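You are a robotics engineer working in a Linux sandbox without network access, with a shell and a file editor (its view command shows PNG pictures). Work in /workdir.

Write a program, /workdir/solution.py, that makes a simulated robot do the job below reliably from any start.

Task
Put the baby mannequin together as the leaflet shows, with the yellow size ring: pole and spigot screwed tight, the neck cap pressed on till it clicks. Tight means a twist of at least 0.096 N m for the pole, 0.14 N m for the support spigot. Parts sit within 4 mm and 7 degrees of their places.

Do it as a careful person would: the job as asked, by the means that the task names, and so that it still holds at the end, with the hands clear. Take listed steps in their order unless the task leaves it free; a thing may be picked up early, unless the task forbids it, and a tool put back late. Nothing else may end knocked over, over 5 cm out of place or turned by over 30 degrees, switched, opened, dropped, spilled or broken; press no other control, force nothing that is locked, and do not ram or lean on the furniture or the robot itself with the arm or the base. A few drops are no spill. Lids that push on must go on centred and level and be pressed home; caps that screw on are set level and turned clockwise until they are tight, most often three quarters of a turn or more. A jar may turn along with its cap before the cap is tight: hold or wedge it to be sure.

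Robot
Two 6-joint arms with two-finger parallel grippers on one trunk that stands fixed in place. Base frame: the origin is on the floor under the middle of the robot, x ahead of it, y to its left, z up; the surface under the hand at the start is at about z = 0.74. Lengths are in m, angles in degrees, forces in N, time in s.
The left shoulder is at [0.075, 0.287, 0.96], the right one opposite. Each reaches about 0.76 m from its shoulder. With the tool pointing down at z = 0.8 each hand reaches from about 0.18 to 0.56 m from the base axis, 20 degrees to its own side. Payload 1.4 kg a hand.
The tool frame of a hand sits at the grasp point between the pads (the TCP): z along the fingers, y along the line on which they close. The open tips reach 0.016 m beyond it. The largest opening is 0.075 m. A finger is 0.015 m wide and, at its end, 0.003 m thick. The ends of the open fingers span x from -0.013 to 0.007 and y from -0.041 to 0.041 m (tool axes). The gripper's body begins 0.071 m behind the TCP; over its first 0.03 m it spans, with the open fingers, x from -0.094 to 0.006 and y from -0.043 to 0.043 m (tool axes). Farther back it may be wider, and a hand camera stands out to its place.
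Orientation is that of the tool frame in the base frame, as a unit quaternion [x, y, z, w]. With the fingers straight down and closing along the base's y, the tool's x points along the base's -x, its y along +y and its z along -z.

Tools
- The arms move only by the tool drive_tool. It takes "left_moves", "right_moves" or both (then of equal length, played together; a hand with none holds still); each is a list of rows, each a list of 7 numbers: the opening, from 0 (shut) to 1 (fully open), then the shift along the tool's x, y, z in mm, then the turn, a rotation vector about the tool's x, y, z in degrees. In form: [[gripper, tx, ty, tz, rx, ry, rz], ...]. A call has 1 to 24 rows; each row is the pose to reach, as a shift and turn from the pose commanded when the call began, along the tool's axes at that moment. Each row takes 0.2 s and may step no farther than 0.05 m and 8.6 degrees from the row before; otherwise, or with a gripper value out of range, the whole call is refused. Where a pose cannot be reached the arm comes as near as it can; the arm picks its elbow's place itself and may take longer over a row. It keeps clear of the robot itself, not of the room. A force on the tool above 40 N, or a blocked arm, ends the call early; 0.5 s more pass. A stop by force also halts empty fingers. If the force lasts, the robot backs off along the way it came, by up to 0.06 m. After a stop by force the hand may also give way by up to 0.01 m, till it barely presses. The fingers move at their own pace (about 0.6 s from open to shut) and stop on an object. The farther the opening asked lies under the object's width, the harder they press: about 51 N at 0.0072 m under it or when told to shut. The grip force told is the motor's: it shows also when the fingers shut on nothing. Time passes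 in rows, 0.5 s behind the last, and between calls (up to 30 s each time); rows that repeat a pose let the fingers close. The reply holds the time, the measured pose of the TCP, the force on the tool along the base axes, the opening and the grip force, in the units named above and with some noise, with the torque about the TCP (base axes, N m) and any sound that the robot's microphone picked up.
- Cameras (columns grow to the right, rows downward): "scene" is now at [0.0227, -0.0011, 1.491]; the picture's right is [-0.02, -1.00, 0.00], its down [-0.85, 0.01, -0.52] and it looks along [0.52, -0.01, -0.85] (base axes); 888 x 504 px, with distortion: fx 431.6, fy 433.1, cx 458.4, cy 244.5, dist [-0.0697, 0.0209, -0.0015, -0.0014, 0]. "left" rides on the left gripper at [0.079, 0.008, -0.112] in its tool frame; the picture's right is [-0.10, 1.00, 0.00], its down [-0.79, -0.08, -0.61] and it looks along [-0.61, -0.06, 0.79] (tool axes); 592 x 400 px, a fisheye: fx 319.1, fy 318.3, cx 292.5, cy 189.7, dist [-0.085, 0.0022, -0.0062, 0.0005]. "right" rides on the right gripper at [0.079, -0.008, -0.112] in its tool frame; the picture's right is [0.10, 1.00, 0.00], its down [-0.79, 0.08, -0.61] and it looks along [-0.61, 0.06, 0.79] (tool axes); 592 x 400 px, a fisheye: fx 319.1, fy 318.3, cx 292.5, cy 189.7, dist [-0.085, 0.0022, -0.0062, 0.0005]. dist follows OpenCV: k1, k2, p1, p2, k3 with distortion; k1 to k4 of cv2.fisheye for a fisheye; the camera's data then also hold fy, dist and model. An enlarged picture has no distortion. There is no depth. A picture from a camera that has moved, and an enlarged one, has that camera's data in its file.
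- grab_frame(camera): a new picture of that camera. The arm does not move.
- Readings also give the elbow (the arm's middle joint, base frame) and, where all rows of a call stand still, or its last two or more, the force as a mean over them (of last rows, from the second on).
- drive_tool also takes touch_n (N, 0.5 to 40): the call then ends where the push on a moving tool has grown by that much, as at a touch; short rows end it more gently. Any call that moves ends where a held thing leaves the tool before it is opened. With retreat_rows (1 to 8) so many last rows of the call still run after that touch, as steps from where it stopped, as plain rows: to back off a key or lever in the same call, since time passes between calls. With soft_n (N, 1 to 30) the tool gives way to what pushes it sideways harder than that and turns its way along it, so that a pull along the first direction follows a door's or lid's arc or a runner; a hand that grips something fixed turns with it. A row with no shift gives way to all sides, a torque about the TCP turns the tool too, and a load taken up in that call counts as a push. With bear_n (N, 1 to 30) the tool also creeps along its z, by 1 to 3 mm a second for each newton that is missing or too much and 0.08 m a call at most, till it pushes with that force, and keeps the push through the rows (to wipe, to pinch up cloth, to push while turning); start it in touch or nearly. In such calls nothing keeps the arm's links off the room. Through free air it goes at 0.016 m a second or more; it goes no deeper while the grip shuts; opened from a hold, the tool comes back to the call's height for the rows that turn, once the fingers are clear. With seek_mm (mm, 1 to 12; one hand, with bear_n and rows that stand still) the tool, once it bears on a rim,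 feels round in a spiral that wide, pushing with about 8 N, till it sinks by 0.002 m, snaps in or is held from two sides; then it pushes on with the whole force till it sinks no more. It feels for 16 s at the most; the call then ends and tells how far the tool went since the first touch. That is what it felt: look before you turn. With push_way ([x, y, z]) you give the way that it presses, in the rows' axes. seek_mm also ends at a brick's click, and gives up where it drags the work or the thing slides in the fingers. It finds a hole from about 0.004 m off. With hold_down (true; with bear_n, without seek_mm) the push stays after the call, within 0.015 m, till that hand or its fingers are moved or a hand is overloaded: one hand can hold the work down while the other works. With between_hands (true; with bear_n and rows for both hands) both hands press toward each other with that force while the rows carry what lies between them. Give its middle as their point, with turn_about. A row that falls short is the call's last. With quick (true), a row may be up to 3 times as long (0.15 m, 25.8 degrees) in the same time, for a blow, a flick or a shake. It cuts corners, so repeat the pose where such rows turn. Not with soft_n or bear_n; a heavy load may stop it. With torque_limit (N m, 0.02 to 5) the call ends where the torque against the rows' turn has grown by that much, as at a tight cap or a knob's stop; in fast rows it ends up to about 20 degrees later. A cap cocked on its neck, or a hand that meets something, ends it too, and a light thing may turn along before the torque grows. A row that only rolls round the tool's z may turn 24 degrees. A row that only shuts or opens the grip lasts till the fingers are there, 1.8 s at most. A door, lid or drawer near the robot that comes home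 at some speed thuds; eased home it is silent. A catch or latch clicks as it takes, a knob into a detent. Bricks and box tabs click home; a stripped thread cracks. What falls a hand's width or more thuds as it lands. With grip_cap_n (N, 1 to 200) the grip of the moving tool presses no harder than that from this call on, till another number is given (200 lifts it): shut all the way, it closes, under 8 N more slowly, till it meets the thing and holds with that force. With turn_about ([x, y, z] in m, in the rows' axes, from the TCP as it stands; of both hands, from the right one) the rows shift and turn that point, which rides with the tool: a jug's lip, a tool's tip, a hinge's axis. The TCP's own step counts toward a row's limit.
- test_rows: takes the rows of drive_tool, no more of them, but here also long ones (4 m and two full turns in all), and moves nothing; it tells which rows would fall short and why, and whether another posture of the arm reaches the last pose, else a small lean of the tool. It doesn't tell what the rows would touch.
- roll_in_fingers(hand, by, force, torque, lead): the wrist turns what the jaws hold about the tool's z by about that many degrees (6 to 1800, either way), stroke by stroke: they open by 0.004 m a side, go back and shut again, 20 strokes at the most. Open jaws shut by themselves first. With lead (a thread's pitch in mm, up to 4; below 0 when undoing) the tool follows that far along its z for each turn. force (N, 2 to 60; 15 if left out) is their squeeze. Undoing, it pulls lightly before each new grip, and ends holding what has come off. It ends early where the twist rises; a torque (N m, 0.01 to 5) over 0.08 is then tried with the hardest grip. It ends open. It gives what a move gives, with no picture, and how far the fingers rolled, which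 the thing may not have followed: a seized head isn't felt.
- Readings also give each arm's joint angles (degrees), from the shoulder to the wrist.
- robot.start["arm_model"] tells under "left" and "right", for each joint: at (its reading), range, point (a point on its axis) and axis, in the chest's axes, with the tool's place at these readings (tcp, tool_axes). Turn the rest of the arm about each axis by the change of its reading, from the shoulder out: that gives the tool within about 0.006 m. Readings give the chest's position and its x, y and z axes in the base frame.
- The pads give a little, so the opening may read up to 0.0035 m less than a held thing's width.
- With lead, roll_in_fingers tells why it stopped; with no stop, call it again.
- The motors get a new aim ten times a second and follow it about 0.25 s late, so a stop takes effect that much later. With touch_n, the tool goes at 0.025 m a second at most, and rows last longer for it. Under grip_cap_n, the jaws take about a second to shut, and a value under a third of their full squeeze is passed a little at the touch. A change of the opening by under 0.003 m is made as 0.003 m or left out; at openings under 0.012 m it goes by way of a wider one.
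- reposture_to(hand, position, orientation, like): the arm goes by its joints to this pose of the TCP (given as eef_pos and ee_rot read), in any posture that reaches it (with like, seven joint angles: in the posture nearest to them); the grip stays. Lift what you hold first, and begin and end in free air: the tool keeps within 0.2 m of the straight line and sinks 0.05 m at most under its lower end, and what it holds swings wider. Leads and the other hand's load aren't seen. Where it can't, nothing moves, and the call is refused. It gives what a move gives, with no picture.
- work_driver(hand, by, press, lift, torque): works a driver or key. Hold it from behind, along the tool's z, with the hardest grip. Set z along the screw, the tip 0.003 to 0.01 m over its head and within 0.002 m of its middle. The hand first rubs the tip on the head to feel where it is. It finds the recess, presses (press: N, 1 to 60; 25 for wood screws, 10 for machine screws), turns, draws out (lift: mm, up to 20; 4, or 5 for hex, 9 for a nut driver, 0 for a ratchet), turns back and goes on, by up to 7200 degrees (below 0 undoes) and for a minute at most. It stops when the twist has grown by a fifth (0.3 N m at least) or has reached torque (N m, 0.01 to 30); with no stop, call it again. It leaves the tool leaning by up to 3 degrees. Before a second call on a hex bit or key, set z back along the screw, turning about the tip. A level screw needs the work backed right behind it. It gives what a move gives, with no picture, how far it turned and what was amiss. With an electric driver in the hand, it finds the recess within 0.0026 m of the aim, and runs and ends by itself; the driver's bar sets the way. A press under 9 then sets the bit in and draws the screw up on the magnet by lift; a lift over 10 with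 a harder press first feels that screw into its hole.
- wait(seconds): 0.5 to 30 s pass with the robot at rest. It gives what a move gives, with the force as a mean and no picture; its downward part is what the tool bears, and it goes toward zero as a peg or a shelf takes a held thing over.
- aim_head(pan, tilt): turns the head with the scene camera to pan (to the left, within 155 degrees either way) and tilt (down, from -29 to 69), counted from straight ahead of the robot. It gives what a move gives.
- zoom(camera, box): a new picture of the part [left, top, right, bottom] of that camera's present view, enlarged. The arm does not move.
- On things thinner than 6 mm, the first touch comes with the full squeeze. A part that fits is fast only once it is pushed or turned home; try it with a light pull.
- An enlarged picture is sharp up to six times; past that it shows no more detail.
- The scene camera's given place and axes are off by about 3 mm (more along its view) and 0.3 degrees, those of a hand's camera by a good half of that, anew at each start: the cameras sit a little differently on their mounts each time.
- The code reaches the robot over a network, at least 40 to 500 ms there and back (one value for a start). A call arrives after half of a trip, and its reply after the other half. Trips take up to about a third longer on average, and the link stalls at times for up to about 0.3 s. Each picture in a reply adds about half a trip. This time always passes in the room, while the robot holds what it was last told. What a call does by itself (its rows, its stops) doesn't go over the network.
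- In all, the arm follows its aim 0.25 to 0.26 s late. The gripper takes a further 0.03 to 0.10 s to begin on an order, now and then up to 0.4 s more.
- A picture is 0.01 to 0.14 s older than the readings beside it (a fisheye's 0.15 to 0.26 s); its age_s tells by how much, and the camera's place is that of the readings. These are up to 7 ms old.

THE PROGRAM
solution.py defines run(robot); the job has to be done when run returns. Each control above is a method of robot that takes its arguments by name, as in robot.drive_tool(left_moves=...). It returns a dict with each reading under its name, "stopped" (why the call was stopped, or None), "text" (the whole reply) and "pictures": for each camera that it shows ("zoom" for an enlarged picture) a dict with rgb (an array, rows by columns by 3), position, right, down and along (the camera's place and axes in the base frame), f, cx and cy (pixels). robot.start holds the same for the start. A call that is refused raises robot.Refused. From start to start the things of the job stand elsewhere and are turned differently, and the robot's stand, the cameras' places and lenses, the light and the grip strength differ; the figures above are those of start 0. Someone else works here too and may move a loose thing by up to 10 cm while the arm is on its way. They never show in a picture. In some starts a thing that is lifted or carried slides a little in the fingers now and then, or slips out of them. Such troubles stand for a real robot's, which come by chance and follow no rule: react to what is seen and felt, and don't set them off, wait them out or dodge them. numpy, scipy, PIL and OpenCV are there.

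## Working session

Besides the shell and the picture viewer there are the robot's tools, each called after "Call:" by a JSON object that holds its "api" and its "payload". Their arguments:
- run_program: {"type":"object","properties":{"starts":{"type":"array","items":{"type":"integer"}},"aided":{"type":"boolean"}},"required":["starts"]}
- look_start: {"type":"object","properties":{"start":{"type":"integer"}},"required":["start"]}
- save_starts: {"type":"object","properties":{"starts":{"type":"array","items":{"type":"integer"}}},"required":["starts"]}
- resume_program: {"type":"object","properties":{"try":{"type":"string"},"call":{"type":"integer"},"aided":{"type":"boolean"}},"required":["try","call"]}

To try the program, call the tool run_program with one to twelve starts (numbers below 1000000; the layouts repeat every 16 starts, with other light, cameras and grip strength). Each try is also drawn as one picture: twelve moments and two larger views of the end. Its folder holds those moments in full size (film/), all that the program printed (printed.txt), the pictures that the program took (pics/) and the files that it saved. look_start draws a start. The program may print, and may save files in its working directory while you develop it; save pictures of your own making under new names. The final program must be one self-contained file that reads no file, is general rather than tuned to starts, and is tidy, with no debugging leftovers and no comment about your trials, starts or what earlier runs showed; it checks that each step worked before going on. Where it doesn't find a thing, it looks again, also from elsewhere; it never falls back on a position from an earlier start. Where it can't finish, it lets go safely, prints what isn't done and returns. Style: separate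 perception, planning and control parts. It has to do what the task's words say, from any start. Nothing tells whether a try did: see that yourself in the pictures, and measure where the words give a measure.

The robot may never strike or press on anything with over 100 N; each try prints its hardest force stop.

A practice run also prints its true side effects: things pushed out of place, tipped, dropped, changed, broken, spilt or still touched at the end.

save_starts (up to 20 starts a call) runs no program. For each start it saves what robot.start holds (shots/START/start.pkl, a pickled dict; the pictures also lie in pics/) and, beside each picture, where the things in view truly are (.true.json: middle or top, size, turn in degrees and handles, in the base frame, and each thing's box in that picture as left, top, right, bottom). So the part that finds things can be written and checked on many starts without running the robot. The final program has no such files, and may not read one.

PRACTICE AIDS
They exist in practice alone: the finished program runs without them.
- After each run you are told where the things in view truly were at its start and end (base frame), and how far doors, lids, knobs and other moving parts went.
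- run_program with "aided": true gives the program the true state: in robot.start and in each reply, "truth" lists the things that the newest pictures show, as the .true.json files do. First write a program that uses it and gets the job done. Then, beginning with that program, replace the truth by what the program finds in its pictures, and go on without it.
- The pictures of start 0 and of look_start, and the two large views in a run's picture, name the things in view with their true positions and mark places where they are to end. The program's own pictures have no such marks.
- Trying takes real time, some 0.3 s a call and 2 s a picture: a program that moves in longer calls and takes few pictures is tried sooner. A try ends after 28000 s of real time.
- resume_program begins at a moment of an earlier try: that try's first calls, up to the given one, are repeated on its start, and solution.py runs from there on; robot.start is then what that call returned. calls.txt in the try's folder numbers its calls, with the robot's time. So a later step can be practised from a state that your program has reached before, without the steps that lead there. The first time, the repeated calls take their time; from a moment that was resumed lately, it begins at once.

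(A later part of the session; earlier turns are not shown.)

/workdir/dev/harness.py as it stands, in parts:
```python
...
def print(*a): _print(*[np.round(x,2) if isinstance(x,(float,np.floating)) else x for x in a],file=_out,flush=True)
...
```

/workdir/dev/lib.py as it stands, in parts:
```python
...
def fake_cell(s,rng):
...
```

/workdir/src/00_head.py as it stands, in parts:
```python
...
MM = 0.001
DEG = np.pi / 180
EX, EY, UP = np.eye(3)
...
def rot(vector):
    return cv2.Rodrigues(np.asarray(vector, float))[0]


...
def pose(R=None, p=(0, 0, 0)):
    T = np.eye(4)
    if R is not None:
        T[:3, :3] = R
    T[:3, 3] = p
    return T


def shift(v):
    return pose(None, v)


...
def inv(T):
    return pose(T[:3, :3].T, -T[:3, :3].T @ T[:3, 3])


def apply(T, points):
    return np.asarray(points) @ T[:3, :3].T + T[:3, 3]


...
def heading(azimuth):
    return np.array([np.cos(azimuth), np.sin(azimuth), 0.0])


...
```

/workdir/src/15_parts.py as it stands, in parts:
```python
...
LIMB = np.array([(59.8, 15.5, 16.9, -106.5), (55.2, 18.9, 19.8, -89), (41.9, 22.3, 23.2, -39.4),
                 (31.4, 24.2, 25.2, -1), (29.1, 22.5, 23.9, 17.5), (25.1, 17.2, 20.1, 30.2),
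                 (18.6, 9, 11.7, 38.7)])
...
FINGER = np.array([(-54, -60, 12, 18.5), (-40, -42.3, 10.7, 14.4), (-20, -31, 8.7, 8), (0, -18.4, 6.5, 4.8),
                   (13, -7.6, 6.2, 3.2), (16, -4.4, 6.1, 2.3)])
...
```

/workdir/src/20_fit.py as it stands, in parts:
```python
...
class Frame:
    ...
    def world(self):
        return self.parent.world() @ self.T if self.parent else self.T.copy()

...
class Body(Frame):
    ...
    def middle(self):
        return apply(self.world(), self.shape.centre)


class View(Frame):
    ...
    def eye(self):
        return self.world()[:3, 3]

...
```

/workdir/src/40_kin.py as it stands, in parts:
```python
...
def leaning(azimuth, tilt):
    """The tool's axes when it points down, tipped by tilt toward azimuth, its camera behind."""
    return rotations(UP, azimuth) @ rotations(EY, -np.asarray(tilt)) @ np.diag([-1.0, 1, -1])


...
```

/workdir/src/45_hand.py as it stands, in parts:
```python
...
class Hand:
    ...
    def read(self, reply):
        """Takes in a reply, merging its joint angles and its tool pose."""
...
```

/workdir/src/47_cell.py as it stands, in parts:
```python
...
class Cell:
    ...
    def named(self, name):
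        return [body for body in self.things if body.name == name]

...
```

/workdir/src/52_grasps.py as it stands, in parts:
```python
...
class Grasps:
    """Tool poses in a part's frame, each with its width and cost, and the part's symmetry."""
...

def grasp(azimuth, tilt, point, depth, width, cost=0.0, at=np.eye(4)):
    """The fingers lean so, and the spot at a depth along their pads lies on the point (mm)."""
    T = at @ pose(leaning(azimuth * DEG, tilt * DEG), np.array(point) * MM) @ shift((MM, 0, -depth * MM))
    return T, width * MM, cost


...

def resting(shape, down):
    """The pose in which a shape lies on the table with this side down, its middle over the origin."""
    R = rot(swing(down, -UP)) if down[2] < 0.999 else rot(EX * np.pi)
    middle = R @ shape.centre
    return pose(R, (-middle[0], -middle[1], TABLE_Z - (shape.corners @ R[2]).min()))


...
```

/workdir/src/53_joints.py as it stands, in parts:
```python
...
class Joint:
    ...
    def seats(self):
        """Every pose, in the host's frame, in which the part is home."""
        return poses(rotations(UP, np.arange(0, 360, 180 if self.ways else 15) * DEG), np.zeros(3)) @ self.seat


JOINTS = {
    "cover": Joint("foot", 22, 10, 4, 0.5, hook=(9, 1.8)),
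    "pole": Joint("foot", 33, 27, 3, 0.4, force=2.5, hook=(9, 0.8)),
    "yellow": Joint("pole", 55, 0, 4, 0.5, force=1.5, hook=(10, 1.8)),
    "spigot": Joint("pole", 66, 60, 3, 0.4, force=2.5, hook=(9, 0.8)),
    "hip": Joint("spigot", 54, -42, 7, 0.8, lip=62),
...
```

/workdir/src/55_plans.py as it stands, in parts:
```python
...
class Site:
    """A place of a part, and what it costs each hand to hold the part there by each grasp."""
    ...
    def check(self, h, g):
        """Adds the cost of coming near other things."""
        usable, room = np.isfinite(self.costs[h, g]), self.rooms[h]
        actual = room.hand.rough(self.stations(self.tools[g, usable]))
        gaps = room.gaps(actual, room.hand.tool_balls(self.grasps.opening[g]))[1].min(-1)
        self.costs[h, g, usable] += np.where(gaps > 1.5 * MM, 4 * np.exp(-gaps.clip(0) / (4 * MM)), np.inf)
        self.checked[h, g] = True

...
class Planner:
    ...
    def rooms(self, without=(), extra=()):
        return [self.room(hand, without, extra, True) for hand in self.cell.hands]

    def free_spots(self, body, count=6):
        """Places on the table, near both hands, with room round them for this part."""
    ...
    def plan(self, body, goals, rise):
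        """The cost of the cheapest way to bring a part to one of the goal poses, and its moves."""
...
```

```bash
cd /workdir && export OMP_NUM_THREADS=1 OPENBLAS_NUM_THREADS=1 && python - <<'E'
s=open('src/52_grasps.py').read()
a=s.index("def grasp(");b=s.index("def resting(")
s=s[:a]+'''def grasp(azimuth, tilt, point, beyond, width, cost, sideways=False, at=np.eye(4)):
    """The fingers lean so about a point of the part, and end so far below it or beside it (mm)."""
    R = leaning(azimuth * DEG, tilt * DEG)
    way = (np.sign(tilt) * heading(azimuth * DEG) if sideways else -UP) @ R
    depth = ((FINGER[-3:, 1:3] * way[0] + FINGER[-3:, :1] * way[2]).max() + way[0] - beyond) / way[2]
    T = at @ pose(R, np.array(point) * MM) @ shift((MM, 0, -np.clip(depth, 3, 14) * MM))
    return T, width * MM, cost


def round_grasps(width, height, beyond, tilts):
    return [grasp(0, tilt, (0, 0, height), beyond, width, (tilt / 60) ** 2) for tilt in tilts]


def rod_grasps(width, height):
    slants = (45, 52, 60, 70, 90, 110, 120, 135)
    return round_grasps(width, height + 2, 12, (0, 15, 30)) + [
        grasp(0, tilt, (0, 0, height), width / 2 - 2, width, ((size - 45) / 60) ** 2, True)
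        for size in slants for tilt in (size, -size)]


def tenon_grasps(z):
    return [grasp(azimuth, tilt, (0, 0, z + 13), 9.5, width, (tilt / 70) ** 2)
            for azimuth, width in ((0, 28), (90, 50)) for tilt in range(-60, 61, 5)]


def limb_grasps():
    rows = []
    for z in (-8, -40):
        x, a, b = (np.interp(z, LIMB[:, 3], column) for column in LIMB[:, :3].T)
        at = pose(rot(EY * -15 * DEG), (x * MM, 0, z * MM))
        rows += [grasp(roll, tilt, (0, 0, 0), 8, 2 * np.hypot(a * np.sin(roll * DEG), b * np.cos(roll * DEG)),
                       ((size - 90) / 70) ** 2, True, at)
                 for roll in range(0, 360, 15) for size in range(45, 136, 15) for tilt in (size, -size)]
    return rows


GRASPS = {
    "foot": Grasps(24, round_grasps(23.6, 19, 7, range(-30, 46, 15))),
    "cover": Grasps(24, round_grasps(54, 7, 5.5, (-45, -30, -15, 0, 15, 30, 38, 45))),
    "yellow": Grasps(24, round_grasps(34, 11, 7.5, (-45, -30, -15, 0, 15, 30, 38, 45))),
    "pole": Grasps(24, rod_grasps(18, 36)),
    "spigot": Grasps(24, rod_grasps(20, 36)),
    "hip": Grasps(2, tenon_grasps(110.3)),
    "waist": Grasps(2, tenon_grasps(70.3)),
    "chest": Grasps(24, round_grasps(29.8, 127, 9, range(-60, 66, 5))),
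    "arm": Grasps(1, limb_grasps()),
    "neck": Grasps(24, round_grasps(54, 22, 11, range(-60, 66, 5))),
    "cap": Grasps(24, round_grasps(24, 21, 8.5, range(-60, 66, 5))),
}


'''+s[b:]
open('src/52_grasps.py','w').write(s)
E
cat > /tmp/t2.py <<'E'
exec(open('/workdir/dev/lib.py').read())
rng=np.random.default_rng(0)
def desc(site):
    n0=np.isfinite(site.costs).any(-1).sum(1)
    for h in range(2):
        for g in np.flatnonzero(np.isfinite(site.costs[h]).any(-1)): site.check(h,g)
    return f"{n0}->{np.isfinite(site.costs).any(-1).sum(1)}"
for s in (0,1,2,8,11):
    c=fake_cell(s,rng);p=Planner(c);N=lambda n:c.named(n)[0];msg=f'{s}'
    for n in ('cover','pole','yellow','spigot','hip','waist','chest','arm','arm','neck','cap'):
        bs=[b for b in c.named(n) if b.parent is None];j=JOINTS[n];host=N(j.host)
        b=bs[0];seats=j.seats() if n=='arm' else j.seat[None]
        if n=='arm': seats=[x for x in seats if not any(o.parent and np.allclose(o.T,x) for o in c.named(n))]
        if n=='hip': seats=[inv(host.world())@pose(rot(UP*np.pi/2),apply(host.world(),j.seat[:3,3]))]
        cost,mv=p.plan(b,[host.world()@x for x in seats],j.travel+.02)
        if cost>9:
            print(s,n,cost,b.middle(),'src',desc(Site(p.rooms(),GRASPS[n],b.world(),.04)),'src alone',desc(Site(p.rooms([b]),GRASPS[n],b.world(),.04)),'end',[desc(Site(p.rooms([b]),GRASPS[n],host.world()@x,j.travel+.02)) for x in seats],'spots',len(p.free_spots(b)))
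        b.T=inv(host.world())@mv[-1].site.T if mv else seats[0];b.parent=host
        if n in('pole','spigot'): b.T=shift(-UP*.005)@b.T
print(np.degrees(c.hands[0].linkage.low),np.degrees(c.hands[0].linkage.high))
E
python /tmp/t2.py
```

```text
0 spigot inf [ 0.61  -0.113  0.753] src [0 0]->[0 0] src alone [0 0]->[0 0] end ['[11 12]->[10 11]'] spots 6
0 arm inf [ 0.601 -0.433  0.763] src [ 0 15]->[ 0 15] src alone [ 0 15]->[ 0 15] end ['[86 74]->[45  0]', '[73 86]->[ 0 44]'] spots 6
0 arm inf [0.546 0.045 0.762] src [16 12]->[0 0] src alone [16 12]->[0 0] end ['[73 86]->[ 0 44]'] spots 6
1 pole inf [0.407 0.026 0.749] src [7 5]->[0 0] src alone [7 5]->[0 0] end ['[10  8]->[10  5]'] spots 6
1 arm inf [ 0.617 -0.104  0.762] src [ 2 12]->[0 0] src alone [ 2 12]->[0 0] end ['[83 51]->[38  0]', '[79 82]->[ 0 49]'] spots 6
1 arm inf [ 0.467 -0.027  0.763] src [18 41]->[0 0] src alone [18 41]->[0 0] end ['[79 82]->[ 0 49]'] spots 6
2 arm inf [ 0.611 -0.177  0.762] src [ 0 15]->[0 0] src alone [ 0 15]->[0 0] end ['[82 38]->[35  0]', '[69 64]->[ 0 32]'] spots 3
2 arm inf [ 0.503 -0.134  0.763] src [ 9 45]->[ 4 18] src alone [ 9 45]->[ 4 18] end ['[69 64]->[ 0 32]'] spots 4
8 cover inf [0.736 0.004 0.746] src [0 0]->[0 0] src alone [0 0]->[0 0] end ['[7 7]->[6 6]'] spots 6
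8 arm inf [ 0.697 -0.265  0.762] src [0 7]->[0 0] src alone [0 7]->[0 0] end ['[85 60]->[44  0]', '[65 83]->[ 0 41]'] spots 6
11 pole 11.901335647046963 [ 0.66  -0.271  0.749] src [0 2]->[0 2] src alone [0 2]->[0 2] end ['[10 10]->[9 9]'] spots 6
11 arm inf [ 0.603 -0.13   0.763] src [ 1 14]->[0 5] src alone [ 1 14]->[0 5] end ['[81 73]->[44  0]', '[73 82]->[ 0 45]'] spots 6
11 arm inf [ 0.449 -0.072  0.763] src [16 54]->[0 2] src alone [16 54]->[0 2] end ['[73 82]->[ 0 45]'] spots 6
[-148.  -88.    2.  -88.    2. -118.] [173. 118. 175.  88. 178. 118.]
```

```bash
cd /workdir; wc -l src/*.py dev/*.py exp/*.py
```

```text
    99 src/00_head.py
   112 src/10_shapes.py
    83 src/15_parts.py
   255 src/20_fit.py
    91 src/40_kin.py
   177 src/45_hand.py
    80 src/47_cell.py
   105 src/50_room.py
    86 src/52_grasps.py
    37 src/53_joints.py
   137 src/55_plans.py
   176 src/60_motion.py
   109 src/65_insert.py
   131 src/70_skills.py
    39 dev/errfit.py
   102 dev/harness.py
    70 dev/kin0.py
    47 dev/lib.py
    16 dev/mont.py
   104 dev/shapefit.py
     8 dev/showlog.py
    12 dev/world010.py
   114 exp/e1.py
  2190 total
```

```bash
cd /workdir; cat src/00_head.py src/10_shapes.py src/15_parts.py
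```

```text
"""Puts the baby mannequin together as its leaflet shows."""
import itertools

import cv2
import numpy as np
from scipy.sparse.csgraph import dijkstra
from scipy.spatial import cKDTree
from scipy.spatial.transform import Rotation

TABLE_Z = 0.74
MM = 0.001
DEG = np.pi / 180
EX, EY, UP = np.eye(3)
HANDS = ("left", "right")


class Trouble(Exception):
    """A step did not work out."""


# ======================================================================================
# Geometry
# ======================================================================================

def norm(v, axis=-1):
    return np.linalg.norm(v, axis=axis)


def unit(v):
    v = np.asarray(v, float)
    return v / np.maximum(norm(v), 1e-12)[..., None]


def rot(vector):
    return cv2.Rodrigues(np.asarray(vector, float))[0]


def rotvec(R):
    return Rotation.from_matrix(R).as_rotvec()


def pose(R=None, p=(0, 0, 0)):
    T = np.eye(4)
    if R is not None:
        T[:3, :3] = R
    T[:3, 3] = p
    return T


def shift(v):
    return pose(None, v)


def turn(vector, about=(0, 0, 0)):
    R = rot(vector)
    return pose(R, about - R @ about)


def inv(T):
    return pose(T[:3, :3].T, -T[:3, :3].T @ T[:3, 3])


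def apply(T, points):
    return np.asarray(points) @ T[:3, :3].T + T[:3, 3]


def twist(T):
    return np.r_[T[:3, 3], rotvec(T[:3, :3])]


def untwist(v):
    return pose(rot(v[3:]), v[:3])


def angle(a, b):
    return np.arctan2(norm(np.cross(a, b)), np.dot(a, b))


def swing(a, b):
    """The rotation vector of the shortest turn from direction a to direction b."""
    return unit(np.cross(a, b)) * angle(a, b)


def blend(A, B, t):
    R = A[:3, :3] @ rot(t * rotvec(A[:3, :3].T @ B[:3, :3]))
    return pose(R, (1 - t) * A[:3, 3] + t * B[:3, 3])


def heading(azimuth):
    return np.array([np.cos(azimuth), np.sin(azimuth), 0.0])


def wrap(a, period=2 * np.pi):
    return (a + period / 2) % period - period / 2


def yaw_of(T):
    return np.arctan2(T[1, 0], T[0, 0])


# ======================================================================================
# Shapes of the things (all measures in mm)
# ======================================================================================

TABLE, CREAM, WOOD, YELLOW, BLUE, BOARD, BLACK, STEEL, OTHER = range(9)


def loft(material, sections, sides=32, power=2.0, at=np.eye(4)):
    """A solid through sections (radius, z) or (half length, half width, z), from below."""
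    t = np.arange(sides) * 2 * np.pi / sides
    x, y = (np.sign(c) * np.abs(c) ** (2 / power) for c in (np.cos(t), np.sin(t)))
    rings = [np.c_[s[0] * x, s[-2] * y, np.full(sides, s[-1])] for s in sections]
    return material, apply(at, np.array(rings) * MM)


def rod(material, sections, **more):
    """A loft that is closed at both ends."""
    return loft(material, [(0, sections[0][-1]), *sections, (0, sections[-1][-1])], **more)


def block(material, sections, x=0.0, y=0.0, at=np.eye(4)):
    """A solid through rectangular sections (half length, half width, z) round (x, y)."""
    sections = [(0, 0, sections[0][2]), *sections, (0, 0, sections[-1][2])]
    corners = ((1, 1), (-1, 1), (-1, -1), (1, -1))
    rings = [[(x + i * a, y + j * b, z) for i, j in corners] for a, b, z in sections]
    return material, apply(at, np.array(rings) * MM)


def box(material, xs, ys, zs, at=np.eye(4)):
    a, b = (xs[1] - xs[0]) / 2, (ys[1] - ys[0]) / 2
    return block(material, [(a, b, z) for z in zs], np.mean(xs), np.mean(ys), at)


class Shape:
    """A mesh of four-sided faces that knows its outline from any viewpoint."""

    def __init__(self, *solids):
        quads, materials, owners, edges, pairs = [], [], [], [], []
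        for number, (material, rings) in enumerate(solids):
            low, high = rings[:-1], rings[1:]
            faces = np.stack([low, np.roll(low, -1, 1), np.roll(high, -1, 1), high], 2)
            faces = faces.reshape(-1, 4, 3)
            sides = {}
            for i, face in enumerate(np.round(faces * 1e6).astype(int).tolist(), len(owners)):
                for k in range(4):
                    a, b = tuple(face[k - 1]), tuple(face[k])
                    if a != b:
                        sides.setdefault((min(a, b), max(a, b)), []).append(i)
            edges += [ends for ends, both in sides.items() if len(both) == 2]
            pairs += [both for both in sides.values() if len(both) == 2]
            quads.append(faces)
            materials += [material] * len(faces)
            owners += [number] * len(faces)
        self.solids = [rings.reshape(-1, 3) for _, rings in solids]
        self.quads = q = np.concatenate(quads)
        self.material, self.owner = np.array(materials), np.array(owners)
        self.edges, self.pairs = np.array(edges) * 1e-6, np.array(pairs)
        areas = np.cross(q[:, 2] - q[:, 0], q[:, 3] - q[:, 1]) / 2
        self.normals, self.areas, self.middles = unit(areas), norm(areas), q.mean(1)
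        bend = (self.normals[self.pairs[:, 0]] * self.normals[self.pairs[:, 1]]).sum(1)
        self.sharp = bend < np.where(self.material[self.pairs[:, 0]] == CREAM, 0.45, 0.65)
        self.corners = np.unique(q.reshape(-1, 3).round(6), axis=0)
        self.centre = (self.corners.min(0) + self.corners.max(0)) / 2
        self.radius = norm(self.corners - self.centre).max()

    def cast(self, eye, rays):
        """Distance along each unit ray to the first face, and that face (-1: none)."""
        depth, face = np.full(len(rays), np.inf), np.full(len(rays), -1)
        along = rays @ (self.centre - eye)
        near = np.flatnonzero(norm(self.centre - eye) ** 2 - np.maximum(along, 0) ** 2
                              < self.radius ** 2)
        if len(near):
            height = ((self.middles - eye) * self.normals).sum(1)
            front = np.flatnonzero(height < 0)
            q = self.quads[front] - eye
            walls = np.cross(q, np.roll(q, -1, 1)).astype(np.float32)
            d = rays[near].astype(np.float32)
            inside = d @ walls[:, 0].T <= 1e-10
            for k in (1, 2, 3):
                inside &= d @ walls[:, k].T <= 1e-10
            i, j = np.nonzero(inside)
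            i, j = near[i], front[j]
            t = height[j] / np.minimum((rays[i] * self.normals[j]).sum(1), -1e-9)
            order = np.argsort(-t)
            depth[i[order]], face[i[order]] = t[order], j[order]
        return depth, face

    def outline(self, eye, step):
        """Points on the silhouette and the creases, their directions, and which are creases."""
        front = ((eye - self.middles) * self.normals).sum(1) > 0
        a, b = front[self.pairs].T
        chosen = np.flatnonzero((a != b) | (self.sharp & a))
        start, run = self.edges[chosen, 0], np.diff(self.edges[chosen], axis=1)[:, 0]
        lengths = norm(np.cross(run, unit(start - eye)))
        ends = np.cumsum(lengths)
        marks = np.arange(step / 2, ends[-1], step) if len(ends) else np.zeros(0)
        i = np.searchsorted(ends, marks)
        points = start[i] + run[i] * (1 - (ends[i] - marks) / lengths[i])[:, None]
        return points, unit(run[i]), (a & b)[chosen[i]]

    def surface(self, count):
        """Points spread over the faces, and the face of each."""
        ends = np.cumsum(self.areas)
        faces = np.searchsorted(ends, (np.arange(count) + 0.5) * ends[-1] / count)
        s, t = ((np.arange(count)[:, None] * [0.7549, 0.5698]) % 1).T[:, :, None]
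        q = self.quads[faces]
        t = np.where(norm(q[:, 0] - q[:, 1])[:, None] < 1e-9, np.sqrt(t), t)
        t = np.where(norm(q[:, 2] - q[:, 3])[:, None] < 1e-9, 1 - np.sqrt(t), t)
        low, high = q[:, 0] + s * (q[:, 1] - q[:, 0]), q[:, 3] + s * (q[:, 2] - q[:, 3])
        return low + t * (high - low), faces


def ring(material, sections, sides=32):
    return loft(material, sections + sections[:1], sides)


def torso(sections):
    return rod(CREAM, sections, sides=48, power=2.4)


def tenon(z):
    return block(WOOD, [(25, 14, z), (25, 14, z + 19.7), (22.1, 11.1, z + 24)])


def slots(x, top):
    """The two upright T-slots on opposite sides, their back faces at a distance x."""
    walls = []
    for at in (np.eye(4), turn(UP * np.pi)):
        walls += [box(STEEL, (x - 3, x), (-14, 14), (top - 35, top), at),
                  box(STEEL, (x, x + 7.9), (-14, 14), (top - 35, top - 31), at)]
        for side in (1, -1):
            walls += [box(STEEL, (x, x + 7.9), sorted((side * 8.5, side * 14)), (top - 31, top), at),
                      box(STEEL, (x + 5, x + 7.9), sorted((side * 4.5, side * 8.5)), (top - 31, top), at)]
    return walls


# The sections of a mannequin arm: offset from the tab's face, half length, half width, height.
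LIMB = np.array([(59.8, 15.5, 16.9, -106.5), (55.2, 18.9, 19.8, -89), (41.9, 22.3, 23.2, -39.4),
                 (31.4, 24.2, 25.2, -1), (29.1, 22.5, 23.9, 17.5), (25.1, 17.2, 20.1, 30.2),
                 (18.6, 9, 11.7, 38.7)])


def limb():
    material, rings = rod(CREAM, LIMB[:, 1:].tolist(), sides=24)
    rings[:, :, 0] += np.r_[LIMB[0, 0], LIMB[:, 0], LIMB[-1, 0]][:, None] * MM
    return material, rings


def stud(z, top):
    return rod(STEEL, [(3.4, z), (3.4, top - 2), (2.2, top)], sides=16)


SHAPES = {
    "foot": Shape(rod(BLACK, [(85, 0), (85, 8.5), (83.8, 10)], sides=64),
                  rod(STEEL, [(11.8, 10), (11.8, 22)]), stud(22, 33)),
    "cover": Shape(ring(STEEL, [(12.5, 0), (27, 0), (27, 9), (20, 9), (20, 12), (12.5, 12)], 40)),
    "pole": Shape(loft(STEEL, [(0, 14), (4.2, 14), (4.2, 0), (8.9, 0), (8.9, 55), (0, 55)]), stud(55, 66)),
    "yellow": Shape(ring(YELLOW, [(9.4, 0), (17, 0), (17, 18), (9.4, 18)])),
    "blue": Shape(ring(BLUE, [(9.4, 0), (17, 0), (17, 18), (9.4, 18)])),
    "spigot": Shape(loft(BLACK, [(0, 12), (4.2, 12), (4.2, 0), (13.4, 0), (13.4, 20), (0, 20)]),
                    rod(STEEL, [(10, 20), (10, 49.8), (6.6, 54)])),
    "hip": Shape(torso([(77.7, 55.3, 62), (78.3, 58.1, 79.5), (75.3, 59.3, 110.3)]), tenon(110.3),
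                 *[rod(CREAM, [(28.9, 32.8, 0), (31.4, 44.3, 62)], at=shift(EX * side * 47 * MM))
                   for side in (1, -1)]),
    "waist": Shape(torso([(75.1, 59, 0), (74.7, 60.1, 25), (73.4, 59.2, 50), (72.3, 57.3, 70.3)]),
                   tenon(70.3)),
    "chest": Shape(torso([(72.2, 57.2, 0), (73.3, 55.4, 29), (74.4, 50.3, 60), (74.1, 43.2, 82.4),
                          (69.4, 38.2, 95.4), (38.9, 28.1, 115.3)]),
                   rod(WOOD, [(14.9, 115.3), (14.9, 132.8), (12.1, 137)]), *slots(75.3, 85)),
    "arm": Shape(limb(), box(STEEL, (0, 3), (-7.4, 7.4), (0, 27))),
    "neck": Shape(rod(CREAM, [(27.1, 0), (26.8, 34)], sides=40),
                  rod(STEEL, [(5.9, 34), (5.9, 41.6), (4.5, 43)], sides=20)),
    "cap": Shape(rod(WOOD, [(27.5, 0), (27.5, 9.7)], sides=40),
                 rod(WOOD, [(10, 9.7), (10, 15), (11.5, 18), (12.2, 21), (11.5, 24.2), (10.3, 27)], sides=24)),
    "board": Shape(box(BOARD, (-70, 70), (-30, 30), (0, 11.2)),
                   *[rod(BOARD, [(3.8, 11.2), (3.8, 23), (2.8, 24)], sides=16, at=shift(EX * side * 38 * MM))
                     for side in (1, -1)]),
    "holder": Shape(box(BLACK, (-60, 60), (-45, 45), (0, 6.3)),
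                    box(BLACK, (-11.4, 11.4), (-13.2, 13.2), (6.3, 148.6)), *slots(16, 155)),
}

MASSES = {"foot": 0.8, "cover": 0.05, "pole": 0.05, "yellow": 0.01, "spigot": 0.05, "hip": 0.2, "waist": 0.15,
          "chest": 0.2, "arm": 0.05, "neck": 0.02, "cap": 0.02}

# The sections of a finger in the tool frame: z, from x, to x, thickness.
FINGER = np.array([(-54, -60, 12, 18.5), (-40, -42.3, 10.7, 14.4), (-20, -31, 8.7, 8), (0, -18.4, 6.5, 4.8),
                   (13, -7.6, 6.2, 3.2), (16, -4.4, 6.1, 2.3)])


def finger(side):
    """One finger with its gripping face at y = 0."""
    rings = [[(high, t, z), (low, t, z), (low, 0, z), (high, 0, z)] for z, low, high, t in FINGER]
    rings = np.array([[np.mean(rings[0], 0)] * 4, *rings, [np.mean(rings[-1], 0)] * 4]) * MM
    return Shape((BLACK, rings if side > 0 else (rings * [1, -1, 1])[:, ::-1]))
```

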